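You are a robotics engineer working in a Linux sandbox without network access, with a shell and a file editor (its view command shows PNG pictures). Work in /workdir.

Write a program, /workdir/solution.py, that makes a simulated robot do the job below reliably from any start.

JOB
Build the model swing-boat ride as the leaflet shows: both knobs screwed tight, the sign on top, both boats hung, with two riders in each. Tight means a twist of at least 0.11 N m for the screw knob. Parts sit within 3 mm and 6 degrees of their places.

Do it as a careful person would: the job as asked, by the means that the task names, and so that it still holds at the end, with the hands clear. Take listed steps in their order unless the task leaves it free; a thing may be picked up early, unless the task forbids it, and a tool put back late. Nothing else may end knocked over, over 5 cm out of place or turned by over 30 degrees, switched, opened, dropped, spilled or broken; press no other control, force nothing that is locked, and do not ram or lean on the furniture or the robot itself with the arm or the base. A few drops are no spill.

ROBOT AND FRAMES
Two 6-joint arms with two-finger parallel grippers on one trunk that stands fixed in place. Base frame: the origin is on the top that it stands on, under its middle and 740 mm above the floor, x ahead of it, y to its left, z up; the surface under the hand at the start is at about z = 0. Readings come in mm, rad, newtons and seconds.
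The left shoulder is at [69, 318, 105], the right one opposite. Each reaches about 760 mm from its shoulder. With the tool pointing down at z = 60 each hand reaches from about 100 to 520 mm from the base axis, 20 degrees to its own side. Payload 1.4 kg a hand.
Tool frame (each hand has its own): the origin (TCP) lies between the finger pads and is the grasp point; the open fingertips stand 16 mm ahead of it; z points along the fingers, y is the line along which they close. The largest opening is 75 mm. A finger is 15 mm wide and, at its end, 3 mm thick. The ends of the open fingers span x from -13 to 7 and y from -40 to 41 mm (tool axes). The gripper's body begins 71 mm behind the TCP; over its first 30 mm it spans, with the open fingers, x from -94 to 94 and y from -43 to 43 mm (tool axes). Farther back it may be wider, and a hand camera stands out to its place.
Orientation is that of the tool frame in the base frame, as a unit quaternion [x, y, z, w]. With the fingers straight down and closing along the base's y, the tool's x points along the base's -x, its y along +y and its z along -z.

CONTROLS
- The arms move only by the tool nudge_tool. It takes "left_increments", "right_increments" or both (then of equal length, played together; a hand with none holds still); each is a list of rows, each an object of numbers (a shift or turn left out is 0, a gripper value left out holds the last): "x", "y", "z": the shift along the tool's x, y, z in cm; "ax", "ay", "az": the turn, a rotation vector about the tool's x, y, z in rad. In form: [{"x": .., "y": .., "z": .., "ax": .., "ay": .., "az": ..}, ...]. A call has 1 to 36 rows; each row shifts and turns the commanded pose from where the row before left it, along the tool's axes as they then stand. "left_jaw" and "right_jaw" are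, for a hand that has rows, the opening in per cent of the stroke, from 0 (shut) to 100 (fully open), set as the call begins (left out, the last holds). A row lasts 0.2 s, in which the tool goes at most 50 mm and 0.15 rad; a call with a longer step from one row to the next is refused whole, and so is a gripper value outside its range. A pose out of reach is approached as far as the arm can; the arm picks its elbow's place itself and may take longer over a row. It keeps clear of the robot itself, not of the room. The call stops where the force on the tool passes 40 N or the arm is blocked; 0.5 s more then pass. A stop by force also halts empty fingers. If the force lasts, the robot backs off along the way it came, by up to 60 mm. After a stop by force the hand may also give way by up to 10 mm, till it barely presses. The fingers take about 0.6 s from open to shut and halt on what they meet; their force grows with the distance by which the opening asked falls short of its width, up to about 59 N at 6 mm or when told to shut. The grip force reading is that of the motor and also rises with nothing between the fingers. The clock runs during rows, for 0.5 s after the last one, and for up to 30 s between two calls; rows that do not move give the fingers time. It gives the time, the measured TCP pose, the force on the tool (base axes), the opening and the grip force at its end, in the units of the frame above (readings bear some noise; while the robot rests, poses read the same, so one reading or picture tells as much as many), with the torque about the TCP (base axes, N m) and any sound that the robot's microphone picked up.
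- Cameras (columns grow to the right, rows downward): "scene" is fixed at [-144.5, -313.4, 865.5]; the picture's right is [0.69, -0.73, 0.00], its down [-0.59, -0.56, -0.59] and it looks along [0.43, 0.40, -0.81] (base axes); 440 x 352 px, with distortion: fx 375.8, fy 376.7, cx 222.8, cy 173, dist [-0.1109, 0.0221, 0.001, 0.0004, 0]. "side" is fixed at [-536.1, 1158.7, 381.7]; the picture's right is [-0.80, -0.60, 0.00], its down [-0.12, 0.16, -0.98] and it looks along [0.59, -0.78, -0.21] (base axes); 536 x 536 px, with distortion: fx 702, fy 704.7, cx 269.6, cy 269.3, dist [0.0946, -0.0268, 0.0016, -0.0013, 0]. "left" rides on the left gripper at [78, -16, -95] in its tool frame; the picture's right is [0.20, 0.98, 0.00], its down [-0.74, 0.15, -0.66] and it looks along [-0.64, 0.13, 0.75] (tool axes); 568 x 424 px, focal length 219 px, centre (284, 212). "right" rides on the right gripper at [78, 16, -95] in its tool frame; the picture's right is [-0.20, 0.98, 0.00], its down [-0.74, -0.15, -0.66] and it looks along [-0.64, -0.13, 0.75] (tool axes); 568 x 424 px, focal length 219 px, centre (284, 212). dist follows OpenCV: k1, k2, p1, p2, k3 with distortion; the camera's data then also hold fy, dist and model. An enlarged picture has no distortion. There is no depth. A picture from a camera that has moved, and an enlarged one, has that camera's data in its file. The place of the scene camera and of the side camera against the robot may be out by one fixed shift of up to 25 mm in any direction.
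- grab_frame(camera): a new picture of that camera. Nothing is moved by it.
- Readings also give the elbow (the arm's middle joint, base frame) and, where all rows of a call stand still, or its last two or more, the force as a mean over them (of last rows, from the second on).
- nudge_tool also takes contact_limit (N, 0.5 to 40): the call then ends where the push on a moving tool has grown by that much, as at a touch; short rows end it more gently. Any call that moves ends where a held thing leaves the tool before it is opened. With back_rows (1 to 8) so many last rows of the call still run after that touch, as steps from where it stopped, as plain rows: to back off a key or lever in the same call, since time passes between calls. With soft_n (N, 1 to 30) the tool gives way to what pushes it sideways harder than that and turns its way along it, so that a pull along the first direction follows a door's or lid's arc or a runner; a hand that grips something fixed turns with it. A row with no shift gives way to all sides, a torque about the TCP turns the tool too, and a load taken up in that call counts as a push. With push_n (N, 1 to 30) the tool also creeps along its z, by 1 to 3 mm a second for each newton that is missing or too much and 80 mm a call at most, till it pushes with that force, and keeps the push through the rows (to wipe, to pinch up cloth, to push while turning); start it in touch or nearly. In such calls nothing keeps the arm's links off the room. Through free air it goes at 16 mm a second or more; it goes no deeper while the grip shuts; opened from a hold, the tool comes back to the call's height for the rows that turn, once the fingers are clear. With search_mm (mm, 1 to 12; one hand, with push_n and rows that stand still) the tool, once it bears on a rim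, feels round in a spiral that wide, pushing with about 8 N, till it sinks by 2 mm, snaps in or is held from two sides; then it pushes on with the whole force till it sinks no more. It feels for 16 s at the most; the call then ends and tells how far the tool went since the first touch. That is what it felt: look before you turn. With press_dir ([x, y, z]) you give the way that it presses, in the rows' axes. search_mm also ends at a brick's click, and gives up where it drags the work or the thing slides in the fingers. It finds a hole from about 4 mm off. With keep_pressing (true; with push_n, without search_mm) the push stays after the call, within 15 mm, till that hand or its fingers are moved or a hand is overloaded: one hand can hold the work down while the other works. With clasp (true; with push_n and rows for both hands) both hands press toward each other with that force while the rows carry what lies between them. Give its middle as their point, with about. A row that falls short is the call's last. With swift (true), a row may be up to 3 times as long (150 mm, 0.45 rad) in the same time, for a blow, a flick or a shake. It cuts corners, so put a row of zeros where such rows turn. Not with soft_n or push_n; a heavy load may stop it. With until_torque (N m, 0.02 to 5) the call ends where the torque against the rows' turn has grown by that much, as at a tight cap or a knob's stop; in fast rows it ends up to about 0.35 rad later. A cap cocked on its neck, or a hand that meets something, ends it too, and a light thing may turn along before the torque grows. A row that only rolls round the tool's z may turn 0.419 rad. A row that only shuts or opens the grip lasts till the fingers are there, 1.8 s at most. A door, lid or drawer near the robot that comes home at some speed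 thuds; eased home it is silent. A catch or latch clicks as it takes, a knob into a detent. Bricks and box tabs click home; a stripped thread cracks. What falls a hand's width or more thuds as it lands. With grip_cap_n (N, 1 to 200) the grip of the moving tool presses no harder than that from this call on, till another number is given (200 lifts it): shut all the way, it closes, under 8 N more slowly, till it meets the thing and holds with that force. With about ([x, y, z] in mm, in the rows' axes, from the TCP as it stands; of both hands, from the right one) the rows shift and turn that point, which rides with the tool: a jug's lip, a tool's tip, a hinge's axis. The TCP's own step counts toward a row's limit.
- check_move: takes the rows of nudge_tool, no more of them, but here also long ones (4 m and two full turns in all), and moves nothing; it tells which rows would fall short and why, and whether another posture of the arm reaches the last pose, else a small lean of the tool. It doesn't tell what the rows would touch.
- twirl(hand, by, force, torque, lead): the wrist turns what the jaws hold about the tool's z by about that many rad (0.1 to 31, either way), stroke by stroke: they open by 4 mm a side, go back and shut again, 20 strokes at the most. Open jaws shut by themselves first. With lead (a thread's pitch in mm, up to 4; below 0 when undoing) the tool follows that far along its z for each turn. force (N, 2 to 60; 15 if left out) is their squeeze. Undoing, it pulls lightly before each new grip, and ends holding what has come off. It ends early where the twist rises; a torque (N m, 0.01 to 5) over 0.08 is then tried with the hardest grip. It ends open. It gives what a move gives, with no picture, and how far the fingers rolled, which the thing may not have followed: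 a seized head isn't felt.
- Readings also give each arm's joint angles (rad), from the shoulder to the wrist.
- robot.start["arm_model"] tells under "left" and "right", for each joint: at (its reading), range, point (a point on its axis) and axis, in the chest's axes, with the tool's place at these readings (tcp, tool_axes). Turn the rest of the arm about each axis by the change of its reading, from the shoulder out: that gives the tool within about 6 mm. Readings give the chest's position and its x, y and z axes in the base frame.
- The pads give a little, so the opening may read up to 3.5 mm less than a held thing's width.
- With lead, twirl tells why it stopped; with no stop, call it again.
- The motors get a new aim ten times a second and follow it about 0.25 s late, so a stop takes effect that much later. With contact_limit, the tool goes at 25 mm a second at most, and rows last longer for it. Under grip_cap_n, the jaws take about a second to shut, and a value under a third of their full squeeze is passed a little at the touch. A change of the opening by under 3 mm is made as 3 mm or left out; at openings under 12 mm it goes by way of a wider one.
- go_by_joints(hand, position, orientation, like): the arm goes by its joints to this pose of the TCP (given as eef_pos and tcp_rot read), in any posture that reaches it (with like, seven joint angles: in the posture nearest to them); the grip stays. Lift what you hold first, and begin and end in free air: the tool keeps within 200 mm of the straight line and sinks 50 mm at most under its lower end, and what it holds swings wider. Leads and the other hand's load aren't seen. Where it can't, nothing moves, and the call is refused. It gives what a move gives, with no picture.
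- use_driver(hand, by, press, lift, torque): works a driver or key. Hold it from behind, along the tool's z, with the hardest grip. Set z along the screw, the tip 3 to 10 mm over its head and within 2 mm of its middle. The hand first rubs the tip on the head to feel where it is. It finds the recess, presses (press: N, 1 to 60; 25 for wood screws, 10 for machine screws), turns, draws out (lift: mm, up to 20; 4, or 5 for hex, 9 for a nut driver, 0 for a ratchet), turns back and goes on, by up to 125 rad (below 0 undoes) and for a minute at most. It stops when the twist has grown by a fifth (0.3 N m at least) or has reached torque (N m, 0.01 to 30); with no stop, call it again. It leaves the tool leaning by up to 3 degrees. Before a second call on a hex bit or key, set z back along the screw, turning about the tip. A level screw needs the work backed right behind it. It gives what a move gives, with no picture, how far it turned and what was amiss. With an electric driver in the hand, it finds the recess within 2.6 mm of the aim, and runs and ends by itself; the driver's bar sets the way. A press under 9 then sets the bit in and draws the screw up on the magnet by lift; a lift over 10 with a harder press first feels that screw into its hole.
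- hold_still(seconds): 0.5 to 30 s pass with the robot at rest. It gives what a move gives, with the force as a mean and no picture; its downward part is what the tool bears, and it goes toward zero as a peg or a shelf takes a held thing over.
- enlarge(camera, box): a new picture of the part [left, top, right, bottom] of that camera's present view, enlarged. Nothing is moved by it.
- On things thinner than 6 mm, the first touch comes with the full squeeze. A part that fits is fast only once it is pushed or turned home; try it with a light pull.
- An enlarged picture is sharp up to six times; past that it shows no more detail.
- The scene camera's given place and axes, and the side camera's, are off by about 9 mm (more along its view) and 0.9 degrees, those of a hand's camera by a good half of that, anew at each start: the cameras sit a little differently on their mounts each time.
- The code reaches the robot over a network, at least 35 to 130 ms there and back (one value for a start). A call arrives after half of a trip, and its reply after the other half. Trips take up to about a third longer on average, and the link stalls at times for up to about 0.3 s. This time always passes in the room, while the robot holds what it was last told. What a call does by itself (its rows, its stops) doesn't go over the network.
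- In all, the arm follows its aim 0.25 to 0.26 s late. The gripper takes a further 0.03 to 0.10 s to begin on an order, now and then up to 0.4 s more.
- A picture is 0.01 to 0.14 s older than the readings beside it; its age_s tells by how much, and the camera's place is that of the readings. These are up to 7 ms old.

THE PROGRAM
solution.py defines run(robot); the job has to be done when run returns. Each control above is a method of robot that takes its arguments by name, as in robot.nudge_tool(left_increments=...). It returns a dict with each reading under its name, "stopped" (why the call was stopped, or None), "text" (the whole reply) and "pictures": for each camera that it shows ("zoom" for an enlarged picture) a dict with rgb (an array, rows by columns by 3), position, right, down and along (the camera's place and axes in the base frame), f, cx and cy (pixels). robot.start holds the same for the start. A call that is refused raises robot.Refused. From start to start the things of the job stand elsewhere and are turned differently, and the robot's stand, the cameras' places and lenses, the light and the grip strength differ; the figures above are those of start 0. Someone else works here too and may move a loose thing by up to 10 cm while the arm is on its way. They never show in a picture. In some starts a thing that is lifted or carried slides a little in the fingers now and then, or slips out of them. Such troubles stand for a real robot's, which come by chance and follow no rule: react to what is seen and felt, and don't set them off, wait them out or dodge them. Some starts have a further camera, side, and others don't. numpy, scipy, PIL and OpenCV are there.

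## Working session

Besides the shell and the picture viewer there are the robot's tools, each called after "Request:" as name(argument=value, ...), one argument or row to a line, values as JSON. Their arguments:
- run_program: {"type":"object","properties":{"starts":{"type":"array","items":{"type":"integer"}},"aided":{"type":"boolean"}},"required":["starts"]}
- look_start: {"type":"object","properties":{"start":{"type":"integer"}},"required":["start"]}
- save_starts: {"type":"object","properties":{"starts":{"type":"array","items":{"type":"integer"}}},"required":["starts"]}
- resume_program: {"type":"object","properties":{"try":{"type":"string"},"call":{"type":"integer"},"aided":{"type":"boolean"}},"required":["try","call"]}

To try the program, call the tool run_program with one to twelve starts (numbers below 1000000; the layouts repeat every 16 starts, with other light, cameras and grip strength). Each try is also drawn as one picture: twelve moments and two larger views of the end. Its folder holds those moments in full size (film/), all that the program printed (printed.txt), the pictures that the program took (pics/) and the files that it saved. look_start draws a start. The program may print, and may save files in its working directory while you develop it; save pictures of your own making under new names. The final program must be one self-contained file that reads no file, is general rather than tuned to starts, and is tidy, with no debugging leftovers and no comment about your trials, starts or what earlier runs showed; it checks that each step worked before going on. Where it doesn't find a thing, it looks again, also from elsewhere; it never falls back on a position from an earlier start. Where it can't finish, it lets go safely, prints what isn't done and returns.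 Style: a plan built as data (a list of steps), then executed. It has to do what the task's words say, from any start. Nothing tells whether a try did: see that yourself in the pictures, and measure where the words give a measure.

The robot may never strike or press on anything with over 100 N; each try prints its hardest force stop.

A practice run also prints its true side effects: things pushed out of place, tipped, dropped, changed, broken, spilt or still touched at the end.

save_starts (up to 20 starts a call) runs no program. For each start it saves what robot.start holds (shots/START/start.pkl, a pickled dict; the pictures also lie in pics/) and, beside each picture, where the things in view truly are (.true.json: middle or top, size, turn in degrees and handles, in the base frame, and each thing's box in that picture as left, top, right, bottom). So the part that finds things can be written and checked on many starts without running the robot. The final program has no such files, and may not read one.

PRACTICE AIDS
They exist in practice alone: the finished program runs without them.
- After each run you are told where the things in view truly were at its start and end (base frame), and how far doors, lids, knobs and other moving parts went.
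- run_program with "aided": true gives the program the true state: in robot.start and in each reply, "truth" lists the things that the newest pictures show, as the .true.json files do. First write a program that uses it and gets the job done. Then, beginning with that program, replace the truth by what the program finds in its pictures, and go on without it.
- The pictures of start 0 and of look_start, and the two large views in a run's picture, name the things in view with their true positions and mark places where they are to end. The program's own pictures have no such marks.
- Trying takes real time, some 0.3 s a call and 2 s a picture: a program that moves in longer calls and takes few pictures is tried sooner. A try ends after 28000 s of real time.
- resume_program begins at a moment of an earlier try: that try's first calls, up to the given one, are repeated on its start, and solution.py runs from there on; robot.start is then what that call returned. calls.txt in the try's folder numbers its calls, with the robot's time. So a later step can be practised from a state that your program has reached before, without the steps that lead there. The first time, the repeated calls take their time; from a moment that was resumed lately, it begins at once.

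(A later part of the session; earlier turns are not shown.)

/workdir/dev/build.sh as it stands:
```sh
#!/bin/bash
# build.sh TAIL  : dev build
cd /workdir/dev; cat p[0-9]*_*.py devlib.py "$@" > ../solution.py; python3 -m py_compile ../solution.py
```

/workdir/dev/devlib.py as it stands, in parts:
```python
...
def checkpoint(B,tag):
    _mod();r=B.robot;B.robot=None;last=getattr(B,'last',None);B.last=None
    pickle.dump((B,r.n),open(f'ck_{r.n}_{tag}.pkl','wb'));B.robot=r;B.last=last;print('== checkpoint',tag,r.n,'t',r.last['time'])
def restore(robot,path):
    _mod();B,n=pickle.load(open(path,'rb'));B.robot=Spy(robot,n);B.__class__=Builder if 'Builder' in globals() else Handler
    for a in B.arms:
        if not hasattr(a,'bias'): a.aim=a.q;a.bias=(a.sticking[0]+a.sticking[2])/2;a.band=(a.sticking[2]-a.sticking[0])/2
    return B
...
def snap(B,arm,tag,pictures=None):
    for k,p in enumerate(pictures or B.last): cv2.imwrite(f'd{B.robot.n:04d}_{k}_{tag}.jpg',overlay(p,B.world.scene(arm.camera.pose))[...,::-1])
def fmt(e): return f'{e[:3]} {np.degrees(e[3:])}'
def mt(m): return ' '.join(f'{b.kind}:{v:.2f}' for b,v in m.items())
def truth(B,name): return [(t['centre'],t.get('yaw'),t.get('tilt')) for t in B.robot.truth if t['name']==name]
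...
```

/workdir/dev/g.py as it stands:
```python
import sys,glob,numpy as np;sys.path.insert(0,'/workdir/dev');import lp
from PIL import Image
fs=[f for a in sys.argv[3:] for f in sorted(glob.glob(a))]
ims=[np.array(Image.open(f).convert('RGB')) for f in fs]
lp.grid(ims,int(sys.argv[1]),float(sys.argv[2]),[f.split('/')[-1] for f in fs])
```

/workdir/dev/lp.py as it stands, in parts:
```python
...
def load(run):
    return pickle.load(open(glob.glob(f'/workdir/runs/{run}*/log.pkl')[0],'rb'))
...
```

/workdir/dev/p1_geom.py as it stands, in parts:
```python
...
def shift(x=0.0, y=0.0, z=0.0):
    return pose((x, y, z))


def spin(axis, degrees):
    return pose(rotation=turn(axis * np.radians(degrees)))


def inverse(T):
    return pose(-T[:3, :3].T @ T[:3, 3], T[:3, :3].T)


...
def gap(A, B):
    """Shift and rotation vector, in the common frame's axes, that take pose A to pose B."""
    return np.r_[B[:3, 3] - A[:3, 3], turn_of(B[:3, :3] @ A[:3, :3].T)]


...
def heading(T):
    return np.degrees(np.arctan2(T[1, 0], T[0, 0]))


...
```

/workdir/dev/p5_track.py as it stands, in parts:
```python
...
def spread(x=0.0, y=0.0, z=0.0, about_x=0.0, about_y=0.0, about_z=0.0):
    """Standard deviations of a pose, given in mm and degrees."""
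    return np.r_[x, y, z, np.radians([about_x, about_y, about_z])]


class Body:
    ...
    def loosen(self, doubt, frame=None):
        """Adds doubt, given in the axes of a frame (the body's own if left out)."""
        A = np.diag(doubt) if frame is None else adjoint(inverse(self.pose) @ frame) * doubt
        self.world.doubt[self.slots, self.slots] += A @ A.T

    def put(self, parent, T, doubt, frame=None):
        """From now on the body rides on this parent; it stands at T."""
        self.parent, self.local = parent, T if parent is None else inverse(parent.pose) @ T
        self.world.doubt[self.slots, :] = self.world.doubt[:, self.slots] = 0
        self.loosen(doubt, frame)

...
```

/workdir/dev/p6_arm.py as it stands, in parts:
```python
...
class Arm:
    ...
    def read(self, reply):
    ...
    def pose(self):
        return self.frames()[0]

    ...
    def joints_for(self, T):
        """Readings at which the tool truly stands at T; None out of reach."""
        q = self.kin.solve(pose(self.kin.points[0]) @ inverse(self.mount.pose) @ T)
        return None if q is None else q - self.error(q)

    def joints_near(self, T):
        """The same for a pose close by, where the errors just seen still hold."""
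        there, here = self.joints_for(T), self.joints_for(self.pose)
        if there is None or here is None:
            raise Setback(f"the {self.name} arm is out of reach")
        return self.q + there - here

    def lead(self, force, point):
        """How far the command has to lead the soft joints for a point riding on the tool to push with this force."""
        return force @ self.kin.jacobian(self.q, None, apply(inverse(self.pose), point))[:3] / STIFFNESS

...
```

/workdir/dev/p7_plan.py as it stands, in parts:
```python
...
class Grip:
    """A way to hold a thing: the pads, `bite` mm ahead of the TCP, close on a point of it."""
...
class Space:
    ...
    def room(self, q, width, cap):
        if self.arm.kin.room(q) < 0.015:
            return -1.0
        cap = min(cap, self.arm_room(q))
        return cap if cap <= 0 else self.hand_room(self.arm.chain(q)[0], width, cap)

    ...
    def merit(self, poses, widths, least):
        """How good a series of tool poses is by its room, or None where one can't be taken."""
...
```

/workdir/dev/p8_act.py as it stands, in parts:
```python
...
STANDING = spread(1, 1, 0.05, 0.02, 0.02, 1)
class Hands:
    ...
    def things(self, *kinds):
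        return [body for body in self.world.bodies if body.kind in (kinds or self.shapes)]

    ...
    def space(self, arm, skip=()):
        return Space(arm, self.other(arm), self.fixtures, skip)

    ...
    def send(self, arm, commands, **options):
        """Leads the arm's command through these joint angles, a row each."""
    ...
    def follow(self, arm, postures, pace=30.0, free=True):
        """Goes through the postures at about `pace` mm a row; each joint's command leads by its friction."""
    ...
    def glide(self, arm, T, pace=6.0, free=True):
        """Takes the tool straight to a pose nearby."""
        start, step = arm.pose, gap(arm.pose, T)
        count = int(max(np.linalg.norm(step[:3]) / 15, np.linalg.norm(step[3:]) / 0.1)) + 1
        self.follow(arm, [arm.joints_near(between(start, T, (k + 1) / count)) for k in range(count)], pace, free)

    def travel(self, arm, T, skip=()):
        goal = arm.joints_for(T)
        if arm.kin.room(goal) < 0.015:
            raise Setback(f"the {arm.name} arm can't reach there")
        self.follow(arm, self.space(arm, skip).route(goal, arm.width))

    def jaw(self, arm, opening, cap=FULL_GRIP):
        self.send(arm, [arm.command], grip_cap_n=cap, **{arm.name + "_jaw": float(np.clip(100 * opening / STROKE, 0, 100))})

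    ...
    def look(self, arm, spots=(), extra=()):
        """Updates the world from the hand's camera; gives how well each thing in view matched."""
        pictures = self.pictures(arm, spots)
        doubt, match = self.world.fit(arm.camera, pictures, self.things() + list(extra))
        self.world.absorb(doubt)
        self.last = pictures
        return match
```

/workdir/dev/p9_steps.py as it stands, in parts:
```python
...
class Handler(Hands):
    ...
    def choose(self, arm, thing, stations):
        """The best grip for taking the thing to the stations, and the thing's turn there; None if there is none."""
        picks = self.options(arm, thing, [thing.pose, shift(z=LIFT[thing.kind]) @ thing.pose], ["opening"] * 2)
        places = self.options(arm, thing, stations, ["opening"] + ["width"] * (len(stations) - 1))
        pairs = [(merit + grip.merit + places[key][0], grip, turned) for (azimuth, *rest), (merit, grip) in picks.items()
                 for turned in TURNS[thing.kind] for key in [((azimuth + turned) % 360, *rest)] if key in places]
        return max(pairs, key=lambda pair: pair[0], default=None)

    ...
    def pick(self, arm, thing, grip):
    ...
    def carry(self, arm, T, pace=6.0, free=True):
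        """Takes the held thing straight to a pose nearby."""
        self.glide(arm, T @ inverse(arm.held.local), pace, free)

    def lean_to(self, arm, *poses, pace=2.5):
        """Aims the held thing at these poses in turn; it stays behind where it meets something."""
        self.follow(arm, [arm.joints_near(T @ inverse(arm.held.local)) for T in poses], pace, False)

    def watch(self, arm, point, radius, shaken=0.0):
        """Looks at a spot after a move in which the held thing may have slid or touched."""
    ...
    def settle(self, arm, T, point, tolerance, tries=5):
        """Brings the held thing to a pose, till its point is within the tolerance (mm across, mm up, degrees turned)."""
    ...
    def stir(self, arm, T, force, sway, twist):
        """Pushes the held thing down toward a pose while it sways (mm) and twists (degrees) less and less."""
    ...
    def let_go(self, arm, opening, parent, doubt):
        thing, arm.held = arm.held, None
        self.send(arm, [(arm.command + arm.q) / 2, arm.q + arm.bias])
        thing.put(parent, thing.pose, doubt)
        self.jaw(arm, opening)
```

Request:
resume_program(
  try="011_start0",
  call=35,
  aided=true,
)

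```text
start 0: the program ran to its end; ended at 327 s after 184 calls; force stops 0; side effects: none; picture: runs/024_start0/film.png
truly, at the start (base frame, mm): ride base middle [338.0, 174.0, 11.0], turned -79.0 degrees; a-frame middle [374.0, 496.0, 91.0], turned -100.0 degrees; a-frame middle [357.0, 398.0, 91.0], turned -100.0 degrees; cross beam middle [187.0, 499.0, 34.0], turned -100.0 degrees; swing boat middle [389.0, -34.0, 88.0], turned -85.0 degrees; swing boat middle [398.0, -134.0, 88.0], turned -85.0 degrees; rider doll middle [218.0, -35.0, 39.0], turned -85.0 degrees; rider doll middle [223.0, -90.0, 39.0], turned -85.0 degrees; rider doll middle [228.0, -145.0, 39.0], turned -85.0 degrees; rider doll middle [234.0, -199.0, 39.0], turned -85.0 degrees; ride sign middle [291.0, -114.0, 33.0], turned -85.0 degrees; screw knob middle [261.0, 516.0, 34.0], turned -100.0 degrees; screw knob middle [244.0, 418.0, 34.0], turned -100.0 degrees; frame board middle [295.0, 480.0, 14.0], turned -100.0 degrees; boat board middle [326.0, -111.0, 10.0], turned -85.0 degrees
truly, at the end (base frame, mm): ride base middle [323.0, 168.0, 11.0], turned -62.0 degrees; a-frame middle [277.0, 257.0, 93.0], turned 118.0 degrees; a-frame middle [370.0, 80.0, 93.0], turned 117.0 degrees; cross beam middle [187.0, 499.0, 34.0], turned -100.0 degrees; swing boat middle [389.0, -34.0, 88.0], turned -85.0 degrees; swing boat middle [398.0, -134.0, 88.0], turned -85.0 degrees; rider doll middle [218.0, -35.0, 39.0], turned -85.0 degrees; rider doll middle [223.0, -90.0, 39.0], turned -85.0 degrees; rider doll middle [228.0, -145.0, 39.0], turned -85.0 degrees; rider doll middle [234.0, -199.0, 39.0], turned -85.0 degrees; ride sign middle [291.0, -114.0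, 33.0], turned -85.0 degrees; screw knob middle [261.0, 516.0, 34.0], turned -100.0 degrees; screw knob middle [244.0, 418.0, 34.0], turned -100.0 degrees; frame board middle [295.0, 480.0, 14.0], turned -100.0 degrees; swing-boat ride leaflet middle [614.0, 174.0, 133.0], turned -91.0 degrees; boat board middle [326.0, -111.0, 10.0], turned -85.0 degrees
[ 1.6 -0.1 -1.1] [ 0.3  0.1 -1.7] [ 0.6 -1.  -2.7] [ 0.8 -0.1 -6.4] [ 0.2  0.9 -9.5] [  0.1   0.1 -14.5] [-0.35 -0.29 -0.04] [-0.23  0.03 -0.38] piv -1.2
    True 1 -1
[ 2.8  5.9 -0.6] [ 1.   0.9 -1.2] [ 1.8  6.8 -0.7] [ 0.3 -0.4 -3.1] [-0.   0.4 -9.9] [ -0.4   0.2 -13.6] [0.   0.52 0.42] [ 0.05 -0.35 -0.18] piv -0.9
    True -1 -1
[ 0.5  0.7 -2.4] [-0.1  0.6 -8. ] [ -0.    1.5 -14.2] [ 0.15 -0.05  0.17] [-0.2   0.26  0.03] piv -1.4
    True 1 1
[ 0.3  0.2 -5.3] [  0.6   0.4 -10.5] [ -0.5  -0.3 -14.3] [-0.19 -0.18  0.16] [-0.17 -0.08 -0.12] piv -1.3
    True -1 1
[-0.82  0.28 -0.58] [ 0.07 -0.43 -0.44] [([374.0, 496.0, 91.0], -100.0, 0), ([370.0, 80.0, 93.0], 117.0, 0)] [([323.0, 168.0, 11.0], -62.0, 0)]
[-0.5 -0.1 -4.3] [ 0.3  0.8 -9. ] [  0.6   0.1 -12.2] [-0.04 -0.02  0.71] [-0.14  0.08 -0.09] piv -0.3
    True 1 -1
[ 0.8  0.7 -4.5] [ 0.5  0.7 -9.3] [  0.8   0.9 -12.9] [ 0.16 -0.28  0.64] [-0.09 -0.18 -0.06] piv 0.0
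    True -1 -1
[-1.3  0.4 -2.8] [  0.    0.5 -10.9] [ -0.    0.1 -13. ] [0.13 0.57 0.58] [-0.03  0.16  0.24] piv -0.2
    True 1 1
[-0.7  1.  -4.5] [  0.2   1.2 -10.3] [ -0.4   1.6 -13.2] [ 0.08 -0.26  0.53] [-0.08 -0.4   0.02] piv 0.3
    True -1 1
[-0.49  0.39 -0.15] [ 0.38 -0.35 -0.51] [([277.0, 257.0, 93.0], 118.0, 0), ([370.0, 80.0, 93.0], 117.0, 0)] [([323.0, 168.0, 11.0], -62.0, 0)]
== checkpoint frames 219 t 327.1
```

```bash
cd /workdir/dev; cat > x8.py <<'EOF'
def rel(thing,G): return fmt(gap(np.eye(4),inverse(G)@thing.pose))
def run(robot):
    B=restore(robot,'/workdir/runs/024_start0/ck_219_frames.pkl')
    L=B.arms[0];base=B.things('base')[0]
    bm=B.things('beam')[0];G=base.pose@shift(0,0,163)
    m,g,tn=B.choose(L,bm,[G,shift(z=28)@G]);print(m,g.azimuth,g.tilt,tn)
    m=B.pick(L,bm,g)
    place=lambda:base.pose@shift(0,0,163)@spin(Z,tn)
    at=lambda z:shift(z=z)@place()
    B.travel(L,at(36)@inverse(bm.local));B.watch(L,G[:3,3],110)
    for k in range(7):
        B.carry(L,at(26),free=k==0);B.watch(L,G[:3,3],110,.3);B.settle(L,at(23.5),np.zeros(3),(.8,1.2,.3));o=[rel(bm,place())]
        B.lean_to(L,at(16),pace=1.5);o.append(rel(bm,place()))
        if (inverse(place())@bm.pose)[2,3]>18.3: B.stir(L,at(16),0,2,1);o.append('stir '+rel(bm,place()))
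        ok=(inverse(place())@bm.pose)[2,3]<18.3
        if ok: B.lean_to(L,at(0));o.append(rel(bm,place()));B.stir(L,at(0),1.5,1,.5)
        B.watch(L,G[:3,3],110,1);print(ok,*o,rel(bm,place()),truth(B,'cross beam'),sep=' | ')
        if ok and k>2: break
        B.glide(L,shift(z=26-(inverse(place())@bm.pose)[2,3])@L.pose,3,False)
    B.let_go(L,g.opening,base,spread(1,1,1,1,1,1));B.glide(L,shift(z=20)@L.pose@shift(z=-20));m=B.look(L);print(rel(bm,place()),truth(B,'cross beam'))
    bm.put(base,place(),spread(.4,.4,.1,.2,.1,.3));checkpoint(B,'beam')
    kn=B.things('knob')[0];G=base.pose@shift(-100,0,169)
    m,g,tn=B.choose(L,kn,[G,shift(z=20)@G]);print(m,g.azimuth,g.tilt,tn)
    m=B.pick(L,kn,g);print(mt(m),L.width);snap(B,L,'held')
    place=lambda:base.pose@shift(-100,0,169)@spin(Z,tn)
    B.travel(L,at(24)@inverse(kn.local));B.watch(L,G[:3,3],40);B.carry(L,at(14));B.watch(L,G[:3,3],35);snap(B,L,'over');print(rel(kn,place()),np.degrees(L.q));checkpoint(B,'knob')
EOF
./build.sh x8.py
```

```text
(no output)
```

Request:
resume_program(
  try="024_start0",
  call=219,
  aided=true,
)

```text
start 0: the program ran to its end; ended at 455 s after 91 calls; force stops 0; side effects: ride knob is still touched; picture: runs/025_start0/film.png
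truly, at the start (base frame, mm): ride base middle [338.0, 174.0, 11.0], turned -79.0 degrees; a-frame middle [374.0, 496.0, 91.0], turned -100.0 degrees; a-frame middle [357.0, 398.0, 91.0], turned -100.0 degrees; cross beam middle [187.0, 499.0, 34.0], turned -100.0 degrees; swing boat middle [389.0, -34.0, 88.0], turned -85.0 degrees; swing boat middle [398.0, -134.0, 88.0], turned -85.0 degrees; rider doll middle [218.0, -35.0, 39.0], turned -85.0 degrees; rider doll middle [223.0, -90.0, 39.0], turned -85.0 degrees; rider doll middle [228.0, -145.0, 39.0], turned -85.0 degrees; rider doll middle [234.0, -199.0, 39.0], turned -85.0 degrees; ride sign middle [291.0, -114.0, 33.0], turned -85.0 degrees; screw knob middle [261.0, 516.0, 34.0], turned -100.0 degrees; screw knob middle [244.0, 418.0, 34.0], turned -100.0 degrees; frame board middle [295.0, 480.0, 14.0], turned -100.0 degrees; boat board middle [326.0, -111.0, 10.0], turned -85.0 degrees
truly, at the end (base frame, mm): ride base middle [323.0, 168.0, 11.0], turned -62.0 degrees; a-frame middle [277.0, 257.0, 93.0], turned 118.0 degrees; a-frame middle [370.0, 80.0, 93.0], turned 117.0 degrees; cross beam middle [323.0, 169.0, 163.0], turned 118.0 degrees; swing boat middle [389.0, -34.0, 88.0], turned -85.0 degrees; swing boat middle [398.0, -134.0, 88.0], turned -85.0 degrees; rider doll middle [218.0, -35.0, 39.0], turned -85.0 degrees; rider doll middle [223.0, -90.0, 39.0], turned -85.0 degrees; rider doll middle [228.0, -145.0, 39.0], turned -85.0 degrees; rider doll middle [234.0, -199.0, 39.0], turned -85.0 degrees; ride sign middle [291.0, -114.0, 33.0], turned -85.0 degrees; screw knob middle [261.0, 516.0, 34.0], turned -100.0 degrees; screw knob middle [276.0, 257.0, 196.0], turned 96.0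 degrees; frame board middle [295.0, 480.0, 14.0], turned -100.0 degrees; swing-boat ride leaflet middle [614.0, 174.0, 133.0], turned -91.0 degrees; boat board middle [326.0, -111.0, 10.0], turned -85.0 degrees
1.749492079007621 180 25 180
True | [ 0.47  0.09 23.81] [ 0.1  -0.07  0.1 ] | [ 0.4  -0.07 15.95] [ 0.14 -0.14  0.09] | [ 0.27 -0.26  1.81] [-0.12  0.14 -0.  ] | [ 0.98 -0.05  1.63] [ 0.07  0.04 -0.2 ] | [([323.0, 169.0, 164.0], 117.0, 1)]
True | [ 0.36  0.78 23.19] [ 0.12 -0.14 -0.1 ] | [-0.72 -0.19 16.91] [ 0.03 -0.03 -0.1 ] | [-0.26  0.21  1.93] [-0.09  0.17 -0.01] | [0.78 0.12 1.8 ] [0.1  0.08 0.35] | [([323.0, 169.0, 164.0], 118.0, 1)]
True | [ 0.4  -0.25 23.48] [-0.08  0.01 -0.08] | [ 0.92  0.18 14.64] [ 0.1  -0.19 -0.08] | [-0.56  0.55  1.57] [-0.09  0.14 -0.08] | [0.17 0.47 1.37] [-0.06 -0.03 -0.12] | [([323.0, 168.0, 164.0], 118.0, 1)]
True | [ 0.24 -0.75 23.71] [-0.12 -0.08  0.13] | [-2.19  0.02 19.15] [-0.25  0.57 -0.21] | stir [-0.55  1.42 16.31] [ 0.07  0.2  -0.2 ] | [1.01 0.04 2.41] [-0.39  0.18  0.1 ] | [2.01 0.28 1.45] [-0.15  0.01  0.21] | [([323.0, 170.0, 164.0], 118.0, 1)]
[1.61 0.3  1.21] [-0.16 -0.36  0.21] [([323.0, 169.0, 163.0], 118.0, 0)]
== checkpoint beam 288 t 422.8
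1.8625950987087947 220 30 160
board:0.97 knob:0.70 knob:0.86 24.2
[ 0.34  1.45 14.34] [-0.24  0.16 -0.12] [  2.17 -21.32 105.96  74.21  70.07 -35.55]
== checkpoint knob 310 t 454.8
```

```bash
cd /workdir/dev; cat > x9.py <<'EOF'
def rel(thing,G): return fmt(gap(np.eye(4),inverse(G)@thing.pose))
def run(robot):
    B=restore(robot,'/workdir/runs/025_start0/ck_310_knob.pkl')
    L=B.arms[0];base=B.things('base')[0];kn=L.held
    place=lambda:base.pose@shift(-100,0,169)
    a0=heading(inverse(place())@kn.pose);sp=B.space(L,[kn])
    at=lambda z,a:place()@shift(z=z)@spin(Z,a0+a)
    ok=[a for a in range(-180,181,10) if sp.room(L.joints_for(at(9,a)@inverse(kn.local)),36,5)>1 and L.kin.room(L.joints_for(at(14,a)@inverse(kn.local)))>.05];print(ok)
    hi,lo=max(ok)-5,min(ok)+5
    B.follow(L,[L.joints_near(at(14,a)@inverse(kn.local)) for a in np.linspace(0,hi,6)],15);B.watch(L,place()[:3,3],35)
    B.settle(L,at(11.5,hi),np.zeros(3),(.6,1.2,5));print(rel(kn,at(0,hi)))
    B.lean_to(L,at(3,hi),pace=1.5);print(rel(kn,at(0,hi)));B.watch(L,place()[:3,3],35,.3);print(rel(kn,at(0,hi)),truth(B,'screw knob'));snap(B,L,'on')
    B.stir(L,at(5,hi),1,1.5,0);print(rel(kn,at(0,hi)))
    for a in np.linspace(hi,lo,5)[1:]:
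        B.follow(L,[L.joints_near(at(3,x)@inverse(kn.local)) for x in(a+(hi-lo)/8,a)],12,False);print(a,rel(kn,at(0,a)),np.degrees(L.command-L.q),B.robot.last['left_torque'])
    B.watch(L,place()[:3,3],35,.3);print(rel(kn,at(0,lo)),truth(B,'screw knob'))
    B.lean_to(L,at(14,lo));print('pull',rel(kn,at(0,lo)));B.watch(L,place()[:3,3],35,.3);print(rel(kn,at(0,lo)),truth(B,'screw knob'));snap(B,L,'pull')
EOF
./build.sh x9.py
```

```text
(no output)
```

Request:
resume_program(
  try="025_start0",
  call=310,
  aided=true,
)

```text
start 0: the program ran to its end; ended at 488 s after 20 calls; force stops 0; side effects: ride knob is still touched; picture: runs/026_start0/film.png
truly, at the start (base frame, mm): ride base middle [338.0, 174.0, 11.0], turned -79.0 degrees; a-frame middle [374.0, 496.0, 91.0], turned -100.0 degrees; a-frame middle [357.0, 398.0, 91.0], turned -100.0 degrees; cross beam middle [187.0, 499.0, 34.0], turned -100.0 degrees; swing boat middle [389.0, -34.0, 88.0], turned -85.0 degrees; swing boat middle [398.0, -134.0, 88.0], turned -85.0 degrees; rider doll middle [218.0, -35.0, 39.0], turned -85.0 degrees; rider doll middle [223.0, -90.0, 39.0], turned -85.0 degrees; rider doll middle [228.0, -145.0, 39.0], turned -85.0 degrees; rider doll middle [234.0, -199.0, 39.0], turned -85.0 degrees; ride sign middle [291.0, -114.0, 33.0], turned -85.0 degrees; screw knob middle [261.0, 516.0, 34.0], turned -100.0 degrees; screw knob middle [244.0, 418.0, 34.0], turned -100.0 degrees; frame board middle [295.0, 480.0, 14.0], turned -100.0 degrees; boat board middle [326.0, -111.0, 10.0], turned -85.0 degrees
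truly, at the end (base frame, mm): ride base middle [323.0, 168.0, 11.0], turned -62.0 degrees; a-frame middle [278.0, 257.0, 93.0], turned 118.0 degrees; a-frame middle [370.0, 80.0, 93.0], turned 117.0 degrees; cross beam middle [323.0, 168.0, 163.0], turned 118.0 degrees; swing boat middle [389.0, -34.0, 88.0], turned -85.0 degrees; swing boat middle [398.0, -134.0, 88.0], turned -85.0 degrees; rider doll middle [218.0, -35.0, 39.0], turned -85.0 degrees; rider doll middle [223.0, -90.0, 39.0], turned -85.0 degrees; rider doll middle [228.0, -145.0, 39.0], turned -85.0 degrees; rider doll middle [234.0, -199.0, 39.0], turned -85.0 degrees; ride sign middle [291.0, -114.0, 33.0], turned -85.0 degrees; screw knob middle [261.0, 516.0, 34.0], turned -100.0 degrees; screw knob middle [278.0, 257.0, 197.0], turned 81.0 degrees; frame board middle [295.0, 480.0, 14.0], turned -100.0 degrees; swing-boat ride leaflet middle [614.0, 174.0, 133.0], turned -91.0 degrees; boat board middle [326.0, -111.0, 10.0], turned -85.0 degrees
[-20, -10, 0, 10, 20, 30, 40, 50, 60, 70, 80, 90]
[-0.32  0.14 12.63] [-0.02  0.1  -0.07]
[-1.87  0.7   9.68] [ 0.57  1.58 -0.02]
[-1.63  1.17  9.74] [ 0.61  1.53 -0.17] [([261.0, 516.0, 34.0], -100.0, 0), ([279.0, 257.0, 192.0], -179.0, 2)]
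[-2.15  1.33 10.12] [ 0.57  1.5  -0.26]
60.0 [-3.67  0.24 10.09] [-0.52  1.84 -0.07] [-0.03  0.07  1.41 -0.21 -0.61  0.15] [0.05, 0.04, 0.07]
35.0 [-4.78 -1.07  9.96] [-0.89  1.74 -0.11] [-0.05 -0.09  1.41 -0.04 -0.05  0.06] [0.09, 0.04, 0.09]
10.0 [-2.92 -4.16 10.38] [-1.38  0.97 -0.07] [0.26 0.5  0.32 1.28 0.14 0.28] [-0.02, -0.15, 0.08]
-15.0 [-2.62 -4.71 10.25] [-1.24  0.51  0.05] [-0.09  0.32  0.63  1.02  0.27 -0.23] [0.09, -0.11, 0.07]
[-2.65 -4.87 10.21] [-1.35  0.43  0.12] [([261.0, 516.0, 34.0], -100.0, 0), ([282.0, 253.0, 192.0], 81.0, 1)]
pull [ 0.47  0.13 14.69] [ 0.29 -0.09  0.09]
[ 0.8   0.18 14.34] [ 0.76 -0.57  0.17] [([261.0, 516.0, 34.0], -100.0, 0), ([278.0, 257.0, 197.0], 81.0, 1)]
```

```bash
cd /workdir/dev; cat > x9.py <<'EOF'
def rel(thing,G): return fmt(gap(np.eye(4),inverse(G)@thing.pose))
def run(robot):
    B=restore(robot,'/workdir/runs/025_start0/ck_310_knob.pkl')
    L=B.arms[0];base=B.things('base')[0];kn=L.held
    place=lambda:base.pose@shift(-100,0,169)
    a0=heading(inverse(place())@kn.pose);sp=B.space(L,[kn])
    at=lambda z,a:place()@shift(z=z)@spin(Z,a0+a)
    hi,lo=80,-10
    B.follow(L,[L.joints_near(at(14,a)@inverse(kn.local)) for a in np.linspace(0,hi,6)],15);B.watch(L,place()[:3,3],35)
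    B.look(L,[(place()[:3,3]+9*Z,18)]);snap(B,L,'over')
    for k in range(6):
        B.settle(L,at(11,hi),np.zeros(3),(.4,1,5),8);o=[rel(kn,at(0,hi))[:20]]
        B.lean_to(L,at(8,hi),pace=1);o.append(rel(kn,at(0,hi))[:20])
        q=L.joints_near(at(8,hi)@inverse(kn.local))+L.bias;ld=L.lead(-3*Z,place()[:3,3]);B.send(L,[q+ld*f for f in(.3,.6,1,1)]);o.append(rel(kn,at(0,hi))[:20])
        B.watch(L,place()[:3,3],25,.2);print(*o,rel(kn,at(0,hi)),truth(B,'screw knob')[-1])
        B.carry(L,at(13,hi),free=False)
    snap(B,L,'on')
EOF
./build.sh x9.py
```

```text
(no output)
```

Request:
resume_program(
  try="025_start0",
  call=310,
  aided=true,
)

```text
start 0: the program ran to its end; ended at 511 s after 69 calls; force stops 0; side effects: ride knob is still touched; picture: runs/027_start0/film.png
truly, at the start (base frame, mm): ride base middle [338.0, 174.0, 11.0], turned -79.0 degrees; a-frame middle [374.0, 496.0, 91.0], turned -100.0 degrees; a-frame middle [357.0, 398.0, 91.0], turned -100.0 degrees; cross beam middle [187.0, 499.0, 34.0], turned -100.0 degrees; swing boat middle [389.0, -34.0, 88.0], turned -85.0 degrees; swing boat middle [398.0, -134.0, 88.0], turned -85.0 degrees; rider doll middle [218.0, -35.0, 39.0], turned -85.0 degrees; rider doll middle [223.0, -90.0, 39.0], turned -85.0 degrees; rider doll middle [228.0, -145.0, 39.0], turned -85.0 degrees; rider doll middle [234.0, -199.0, 39.0], turned -85.0 degrees; ride sign middle [291.0, -114.0, 33.0], turned -85.0 degrees; screw knob middle [261.0, 516.0, 34.0], turned -100.0 degrees; screw knob middle [244.0, 418.0, 34.0], turned -100.0 degrees; frame board middle [295.0, 480.0, 14.0], turned -100.0 degrees; boat board middle [326.0, -111.0, 10.0], turned -85.0 degrees
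truly, at the end (base frame, mm): ride base middle [323.0, 168.0, 11.0], turned -62.0 degrees; a-frame middle [277.0, 258.0, 99.0], turned 117.0 degrees; a-frame middle [370.0, 80.0, 93.0], turned 117.0 degrees; cross beam middle [323.0, 169.0, 166.0], turned 118.0 degrees; swing boat middle [389.0, -34.0, 88.0], turned -85.0 degrees; swing boat middle [398.0, -134.0, 88.0], turned -85.0 degrees; rider doll middle [218.0, -35.0, 39.0], turned -85.0 degrees; rider doll middle [223.0, -90.0, 39.0], turned -85.0 degrees; rider doll middle [228.0, -145.0, 39.0], turned -85.0 degrees; rider doll middle [234.0, -199.0, 39.0], turned -85.0 degrees; ride sign middle [291.0, -114.0, 33.0], turned -85.0 degrees; screw knob middle [261.0, 516.0, 34.0], turned -100.0 degrees; screw knob middle [277.0, 258.0, 195.0], turned 175.0 degrees; frame board middle [295.0, 480.0, 14.0], turned -100.0 degrees; swing-boat ride leaflet middle [614.0, 174.0, 133.0], turned -91.0 degrees; boat board middle [326.0, -111.0, 10.0], turned -85.0 degrees
[-0.22  0.12 10.66]  [-1.02  0.13  9.22]  [ 0.26 -0.28  7.12]  [ 0.31 -0.17  6.46] [ 0.03 -0.66  0.14] ([277.0, 258.0, 189.0], 176.0, 0)
[-0.27  0.08 10.94]  [ 0.52 -0.54  6.75]  [ 0.64 -0.61  6.81]  [ 0.51 -0.59  6.2 ] [ 0.07 -0.55 -0.13] ([277.0, 258.0, 189.0], 176.0, 0)
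[ 0.02 -0.28 10.35]  [ 0.64 -0.5   7.7 ]  [ 1.25 -0.71  6.85]  [ 0.94 -0.5   6.41] [ 0.05 -0.71 -0.19] ([276.0, 258.0, 189.0], 176.0, 0)
[ 0.49  0.51 10.65]  [ 0.85 -0.31  8.21]  [ 1.41 -0.47  7.63]  [ 1.38 -0.37  7.07] [ 0.17 -0.42  0.22] ([275.0, 258.0, 190.0], 176.0, 1)
[ 0.14 -0.27 10.57]  [0.28 0.28 8.72] [-0 [0.5  0.09 7.88] [-0 [ 1.02 -0.27  7.97] [-0.11 -0.47 -0.01] ([276.0, 257.0, 191.0], 175.0, 0)
[ 0.12 -0.14 11.26]  [ 0.87 -0.09  7.75]  [ 0.87 -0.11  7.73]  [ 1.29 -0.17  7.35] [ 0.02 -0.4   0.02] ([276.0, 258.0, 190.0], 175.0, 1)
```

```bash
cd /workdir/runs/027_start0; python3 /workdir/dev/g.py 3 0.9 d*over* d*1_on*
```

```text
(no output)
```

View /tmp/m.png

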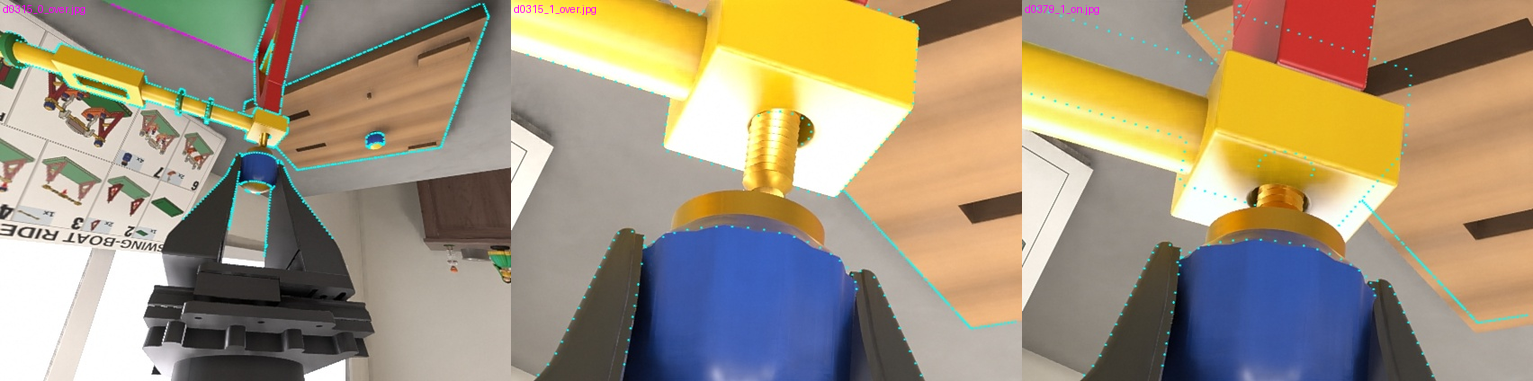

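```bash
cd /workdir/dev; cat > x9.py <<'EOF'
def rel(thing,G): return fmt(gap(np.eye(4),inverse(G)@thing.pose))
def run(robot):
    B=restore(robot,'/workdir/runs/025_start0/ck_310_knob.pkl')
    L=B.arms[0];base=B.things('base')[0];kn=L.held
    place=lambda:base.pose@shift(-100,0,169)
    a0=heading(inverse(place())@kn.pose)
    at=lambda z,a:place()@shift(z=z)@spin(Z,a0+a)
    hi,lo=85,-15;height=lambda:(inverse(place())@kn.pose)[2,3]
    B.follow(L,[L.joints_near(at(14,a)@inverse(kn.local)) for a in np.linspace(0,hi,6)],15);B.watch(L,place()[:3,3],35)
    for k in range(6):
        B.settle(L,at(11,hi),np.zeros(3),(.4,1,5),8)
        B.lean_to(L,at(8,hi),pace=1);B.stir(L,at(7.5,hi),2.5,.8,0)
        B.watch(L,place()[:3,3],25,.2);print(rel(kn,at(0,hi)),truth(B,'screw knob')[-1])
        if height()<7.8: break
        B.carry(L,at(12,hi),free=False)
    hold=inverse(kn.local);z=height()
    for s in range(24):
        o=[]
        for part in(np.linspace(hi,lo,9)[1:],) if z>.9 else np.linspace(hi,lo,9)[1:,None]:
            B.follow(L,[L.joints_near(at(z-1.5,a)@hold) for a in part],25,False)
            lag=np.degrees(gap(at(z,part[-1])@hold,L.pose)[5]);o.append((round(lag,1),B.robot.last['left_torque'][2]))
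            if lag>1.5: break
        if L.held: B.let_go(L,38,base,spread(1,1,1,1,1,1))
        else: B.send(L,[L.q+L.bias]);B.jaw(L,38)
        kn.put(base,at(z-.3,0),spread(.6,.6,1,.3,.3,0));base.loosen(STANDING*.5)
        B.follow(L,[L.joints_near(at(z,a)@hold) for a in np.linspace(lo,hi,9)],28);B.look(L,[(place()[:3,3]+10*Z,28)]);z=height()
        print(s,o,rel(kn,at(0,0))[:20],truth(B,'screw knob')[-1],truth(B,'ride base')[0][1])
        if z<1.3: checkpoint(B,'near')
        if lag>1.5: break
        B.settle(L,at(z,hi),np.zeros(3),(1,1,5),0);B.jaw(L,0,15)
    B.glide(L,shift(z=25)@L.pose@shift(z=-15));snap(B,L,'tight');checkpoint(B,'tight')
EOF
./build.sh x9.py
```

```text
(no output)
```

Request:
resume_program(
  try="025_start0",
  call=310,
  aided=true,
)

```text
start 0: the program crashed; ended at 844 s after 206 calls; force stops 0; side effects: none; picture: runs/028_start0/film.png
truly, at the start (base frame, mm): ride base middle [338.0, 174.0, 11.0], turned -79.0 degrees; a-frame middle [374.0, 496.0, 91.0], turned -100.0 degrees; a-frame middle [357.0, 398.0, 91.0], turned -100.0 degrees; cross beam middle [187.0, 499.0, 34.0], turned -100.0 degrees; swing boat middle [389.0, -34.0, 88.0], turned -85.0 degrees; swing boat middle [398.0, -134.0, 88.0], turned -85.0 degrees; rider doll middle [218.0, -35.0, 39.0], turned -85.0 degrees; rider doll middle [223.0, -90.0, 39.0], turned -85.0 degrees; rider doll middle [228.0, -145.0, 39.0], turned -85.0 degrees; rider doll middle [234.0, -199.0, 39.0], turned -85.0 degrees; ride sign middle [291.0, -114.0, 33.0], turned -85.0 degrees; screw knob middle [261.0, 516.0, 34.0], turned -100.0 degrees; screw knob middle [244.0, 418.0, 34.0], turned -100.0 degrees; frame board middle [295.0, 480.0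, 14.0], turned -100.0 degrees; boat board middle [326.0, -111.0, 10.0], turned -85.0 degrees
truly, at the end (base frame, mm): ride base middle [324.0, 168.0, 11.0], turned -62.0 degrees; a-frame middle [277.0, 257.0, 93.0], turned 117.0 degrees; a-frame middle [370.0, 79.0, 93.0], turned 117.0 degrees; cross beam middle [323.0, 167.0, 163.0], turned 118.0 degrees; swing boat middle [389.0, -34.0, 88.0], turned -85.0 degrees; swing boat middle [398.0, -134.0, 88.0], turned -85.0 degrees; rider doll middle [218.0, -35.0, 39.0], turned -85.0 degrees; rider doll middle [223.0, -90.0, 39.0], turned -85.0 degrees; rider doll middle [228.0, -145.0, 39.0], turned -85.0 degrees; rider doll middle [234.0, -199.0, 39.0], turned -85.0 degrees; ride sign middle [291.0, -114.0, 33.0], turned -85.0 degrees; screw knob middle [261.0, 516.0, 34.0], turned -100.0 degrees; screw knob middle [277.0, 257.0, 183.0], turned 162.0 degrees; frame board middle [295.0, 480.0, 14.0], turned -100.0 degrees; swing-boat ride leaflet middle [614.0, 174.0, 133.0], turned -91.0 degrees; boat board middle [326.0, -111.0, 10.0], turned -85.0 degrees
.0
15 [(np.float64(0.3), -0.01)] [0.06 0.33 1.79] [ 0 ([277.0, 256.0, 185.0], 25.0, 0) -62.0
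16 [(np.float64(-0.1), 0.09)] [0.13 0.26 1.66] [-0 ([277.0, 256.0, 184.0], -74.0, 0) -62.0
17 [(np.float64(0.3), 0.08)] [0.04 0.29 1.34] [ 0 ([277.0, 256.0, 184.0], -173.0, 0) -62.0
18 [(np.float64(0.1), 0.08)] [-0.01  0.3   1.09]  ([277.0, 256.0, 184.0], 86.0, 0) -62.0
== checkpoint near 467 t 770.5
19 [(np.float64(0.3), 0.01)] [0.41 0.34 0.81] [-0 ([277.0, 256.0, 183.0], -13.0, 0) -62.0
== checkpoint near 474 t 785.1
20 [(np.float64(0.2), 0.07), (np.float64(0.6), 0.16), (np.float64(0.5), 0.11), (np.float64(0.4), 0.07), (np.float64(0.4), 0.12), (np.float64(0.3), 0.11), (np.float64(0.2), 0.13), (np.float64(0.6), 0.11)] [0.25 0.34 0.54] [ 0 ([277.0, 256.0, 183.0], -112.0, 0) -62.0
== checkpoint near 488 t 804.4
21 [(np.float64(0.2), 0.11), (np.float64(0.2), 0.09), (np.float64(0.5), 0.08), (np.float64(0.8), 0.16), (np.float64(1.0), 0.19), (np.float64(1.5), 0.22), (np.float64(1.3), 0.23), (np.float64(0.8), 0.14)] [0.58 0.28 0.33] [-0 ([277.0, 257.0, 183.0], 169.0, 0) -62.0
== checkpoint near 502 t 823.1
22 [(np.float64(1.1), 0.2), (np.float64(1.3), 0.27), (np.float64(1.2), 0.23), (np.float64(1.5), 0.23), (np.float64(1.3), 0.24), (np.float64(1.1), 0.22), (np.float64(1.6), 0.21)] [0.51 0.16 0.3 ] [-0 ([277.0, 257.0, 183.0], 162.0, 0) -62.0
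== checkpoint near 515 t 841.0
   # 516 left hand out of reach, approached as far as the arm can row 8 (row 8: joint 4 at its end (1 is at the shoulder); short by 3.0 mm and 0.0 rad)
Traceback (most recent call last):
  File "solution.py", line 1125, in run
    B.glide(L,shift(z=25)@L.pose@shift(z=-15));snap(B,L,'tight');checkpoint(B,'tight')
    ~~~~~~~^^^^^^^^^^^^^^^^^^^^^^^^^^^^^^^^^^^
  File "solution.py", line 908, in glide
    self.follow(arm, [arm.joints_near(between(start, T, (k + 1) / count)) for k in range(count)], pace, free)
    ~~~~~~~~~~~^^^^^^^^^^^^^^^^^^^^^^^^^^^^^^^^^^^^^^^^^^^^^^^^^^^^^^^^^^^^^^^^^^^^^^^^^^^^^^^^^^^^^^^^^^^^^^
  File "solution.py", line 896, in follow
    self.send(arm, commands)
    ~~~~~~~~~^^^^^^^^^^^^^^^
  File "solution.py", line 883, in send
    raise Setback(f"the {arm.name} arm stopped: {reply['stopped'] or 'out of reach'}")
<run_path>.Setback: the left arm stopped: out of reach
```

```bash
cd /workdir/dev; cat > x10.py <<'EOF'
def rel(thing,G): return fmt(gap(np.eye(4),inverse(G)@thing.pose))
def run(robot):
    B=restore(robot,'/workdir/runs/028_start0/ck_515_near.pkl')
    L=B.arms[0];base=B.things('base')[0];kn=B.things('knob')[0]
    for cap in(10,15,20,25,32,45,200):
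        C=kn.pose;rel0=inverse(C)@L.pose;at=lambda a:C@spin(Z,a)@rel0
        B.jaw(L,0,cap);o=[];g=L.grip_force
        for a in(-4,-8,-12,-16,-22):
            B.follow(L,[L.joints_near(at(a))],8,False);o.append('%.1f/%.2f'%(np.degrees(gap(at(a),L.pose)[5]),B.robot.last['left_torque'][2]))
        B.send(L,[L.q+L.bias]);B.jaw(L,38);B.glide(L,at(0));base.loosen(STANDING*2);B.look(L)
        print(cap,g,*o,truth(B,'screw knob')[-1],truth(B,'ride base')[0][1],round(heading(base.pose),1))
EOF
./build.sh x10.py
```

```text
(no output)
```

Request:
resume_program(
  try="028_start0",
  call=515,
  aided=true,
)

```text
start 0: the program ran to its end; ended at 940 s after 70 calls; force stops 0; side effects: none; picture: runs/029_start0/film.png
truly, at the start (base frame, mm): ride base middle [338.0, 174.0, 11.0], turned -79.0 degrees; a-frame middle [374.0, 496.0, 91.0], turned -100.0 degrees; a-frame middle [357.0, 398.0, 91.0], turned -100.0 degrees; cross beam middle [187.0, 499.0, 34.0], turned -100.0 degrees; swing boat middle [389.0, -34.0, 88.0], turned -85.0 degrees; swing boat middle [398.0, -134.0, 88.0], turned -85.0 degrees; rider doll middle [218.0, -35.0, 39.0], turned -85.0 degrees; rider doll middle [223.0, -90.0, 39.0], turned -85.0 degrees; rider doll middle [228.0, -145.0, 39.0], turned -85.0 degrees; rider doll middle [234.0, -199.0, 39.0], turned -85.0 degrees; ride sign middle [291.0, -114.0, 33.0], turned -85.0 degrees; screw knob middle [261.0, 516.0, 34.0], turned -100.0 degrees; screw knob middle [244.0, 418.0, 34.0], turned -100.0 degrees; frame board middle [295.0, 480.0, 14.0], turned -100.0 degrees; boat board middle [326.0, -111.0, 10.0], turned -85.0 degrees
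truly, at the end (base frame, mm): ride base middle [294.0, 163.0, 11.0], turned -84.0 degrees; a-frame middle [283.0, 262.0, 93.0], turned 96.0 degrees; a-frame middle [304.0, 63.0, 93.0], turned 96.0 degrees; cross beam middle [294.0, 162.0, 163.0], turned 96.0 degrees; swing boat middle [389.0, -34.0, 88.0], turned -85.0 degrees; swing boat middle [398.0, -134.0, 88.0], turned -85.0 degrees; rider doll middle [218.0, -35.0, 39.0], turned -85.0 degrees; rider doll middle [223.0, -90.0, 39.0], turned -85.0 degrees; rider doll middle [228.0, -145.0, 39.0], turned -85.0 degrees; rider doll middle [234.0, -199.0, 39.0], turned -85.0 degrees; ride sign middle [291.0, -114.0, 33.0], turned -85.0 degrees; screw knob middle [261.0, 516.0, 34.0], turned -100.0 degrees; screw knob middle [283.0, 262.0, 183.0], turned 131.0 degrees; frame board middle [295.0, 480.0, 14.0], turned -100.0 degrees; swing-boat ride leaflet middle [614.0, 174.0, 133.0], turned -91.0 degrees; boat board middle [326.0, -111.0, 10.0], turned -85.0 degrees
10 12.7 1.0/0.10 0.8/0.15 0.8/0.18 0.8/0.13 1.5/0.18 ([277.0, 257.0, 183.0], 161.0, 0) -62.0 -62.1
15 12.2 1.0/0.13 1.0/0.02 1.2/0.13 0.8/0.15 1.4/0.17 ([277.0, 256.0, 183.0], 161.0, 0) -62.0 -62.0
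20 15.8 0.8/0.13 1.4/0.19 0.8/0.13 1.1/0.16 2.1/0.24 ([277.0, 256.0, 183.0], 160.0, 0) -62.0 -62.0
25 22.3 1.1/0.24 1.4/0.21 1.1/0.13 1.2/0.16 1.9/0.18 ([277.0, 256.0, 183.0], 159.0, 0) -62.0 -61.9
32 29.2 1.7/0.33 1.7/0.32 1.5/0.04 1.1/0.03 1.9/0.28 ([278.0, 257.0, 183.0], 157.0, 0) -63.0 -62.3
45 40.7 1.8/0.36 2.4/0.39 2.1/0.30 2.2/0.36 2.2/0.36 ([281.0, 259.0, 183.0], 149.0, 0) -68.0 -66.8
200 59.2 1.9/0.31 2.3/0.28 2.2/0.29 2.5/0.39 2.3/0.40 ([283.0, 262.0, 183.0], 131.0, 0) -84.0 -77.0
```

```bash
cd /workdir/dev; cat > ld.py <<'EOF'
import sys,types,pickle,glob,os
os.system('cd /workdir/dev; cat p[0-9]*_*.py devlib.py > /tmp/lib.py')
m=types.ModuleType('<run_path>');sys.modules['<run_path>']=m;exec(compile(open('/tmp/lib.py').read(),'/tmp/lib.py','exec'),m.__dict__)
globals().update({k:v for k,v in m.__dict__.items() if not k.startswith('__')})
def ck(p): return pickle.load(open(glob.glob('/workdir/runs/'+p)[0],'rb'))[0]
EOF
cat > t1.py <<'EOF'
exec(open('/workdir/dev/ld.py').read())
B=ck('025*/ck_288*');L=B.arms[0];base=B.things('base')[0];sp=B.space(L)
for s in(-1,1):
  for t in(15,20,25,30,35,40,45,50):
    G=base.pose@shift(s*100,0,169);ok=[]
    for a in range(0,360,10):
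        g=Grip((0,0,15),a,t,8,26,38)
        if sp.merit([G@g.pose,G@shift(z=12)@g.pose],[38,38],1) is not None: ok.append(a)
    print(s,t,len(ok),ok)
EOF
OMP_NUM_THREADS=1 python3 t1.py
```

```text
-1 15 7 [20, 30, 40, 50, 60, 70, 80]
-1 20 10 [10, 20, 30, 40, 50, 60, 70, 80, 90, 100]
-1 25 11 [0, 10, 20, 30, 40, 50, 60, 70, 80, 90, 100]
-1 30 12 [0, 10, 20, 30, 40, 50, 60, 70, 80, 90, 100, 110]
-1 35 12 [0, 10, 20, 30, 40, 50, 60, 70, 80, 90, 100, 110]
-1 40 12 [0, 10, 20, 30, 40, 50, 60, 70, 80, 90, 100, 110]
-1 45 12 [0, 10, 20, 30, 40, 50, 60, 70, 80, 90, 100, 110]
-1 50 12 [0, 10, 20, 30, 40, 50, 60, 70, 80, 90, 100, 110]
1 15 0 []
1 20 7 [0, 10, 20, 30, 40, 50, 60]
1 25 11 [0, 10, 20, 30, 40, 50, 60, 70, 80, 340, 350]
1 30 12 [0, 10, 20, 30, 40, 50, 60, 70, 80, 330, 340, 350]
1 35 13 [0, 10, 20, 30, 40, 50, 60, 70, 80, 90, 330, 340, 350]
1 40 13 [0, 10, 20, 30, 40, 50, 60, 70, 80, 90, 330, 340, 350]
1 45 13 [0, 10, 20, 30, 40, 50, 60, 70, 80, 90, 330, 340, 350]
1 50 13 [0, 10, 20, 30, 40, 50, 60, 70, 80, 90, 330, 340, 350]
```

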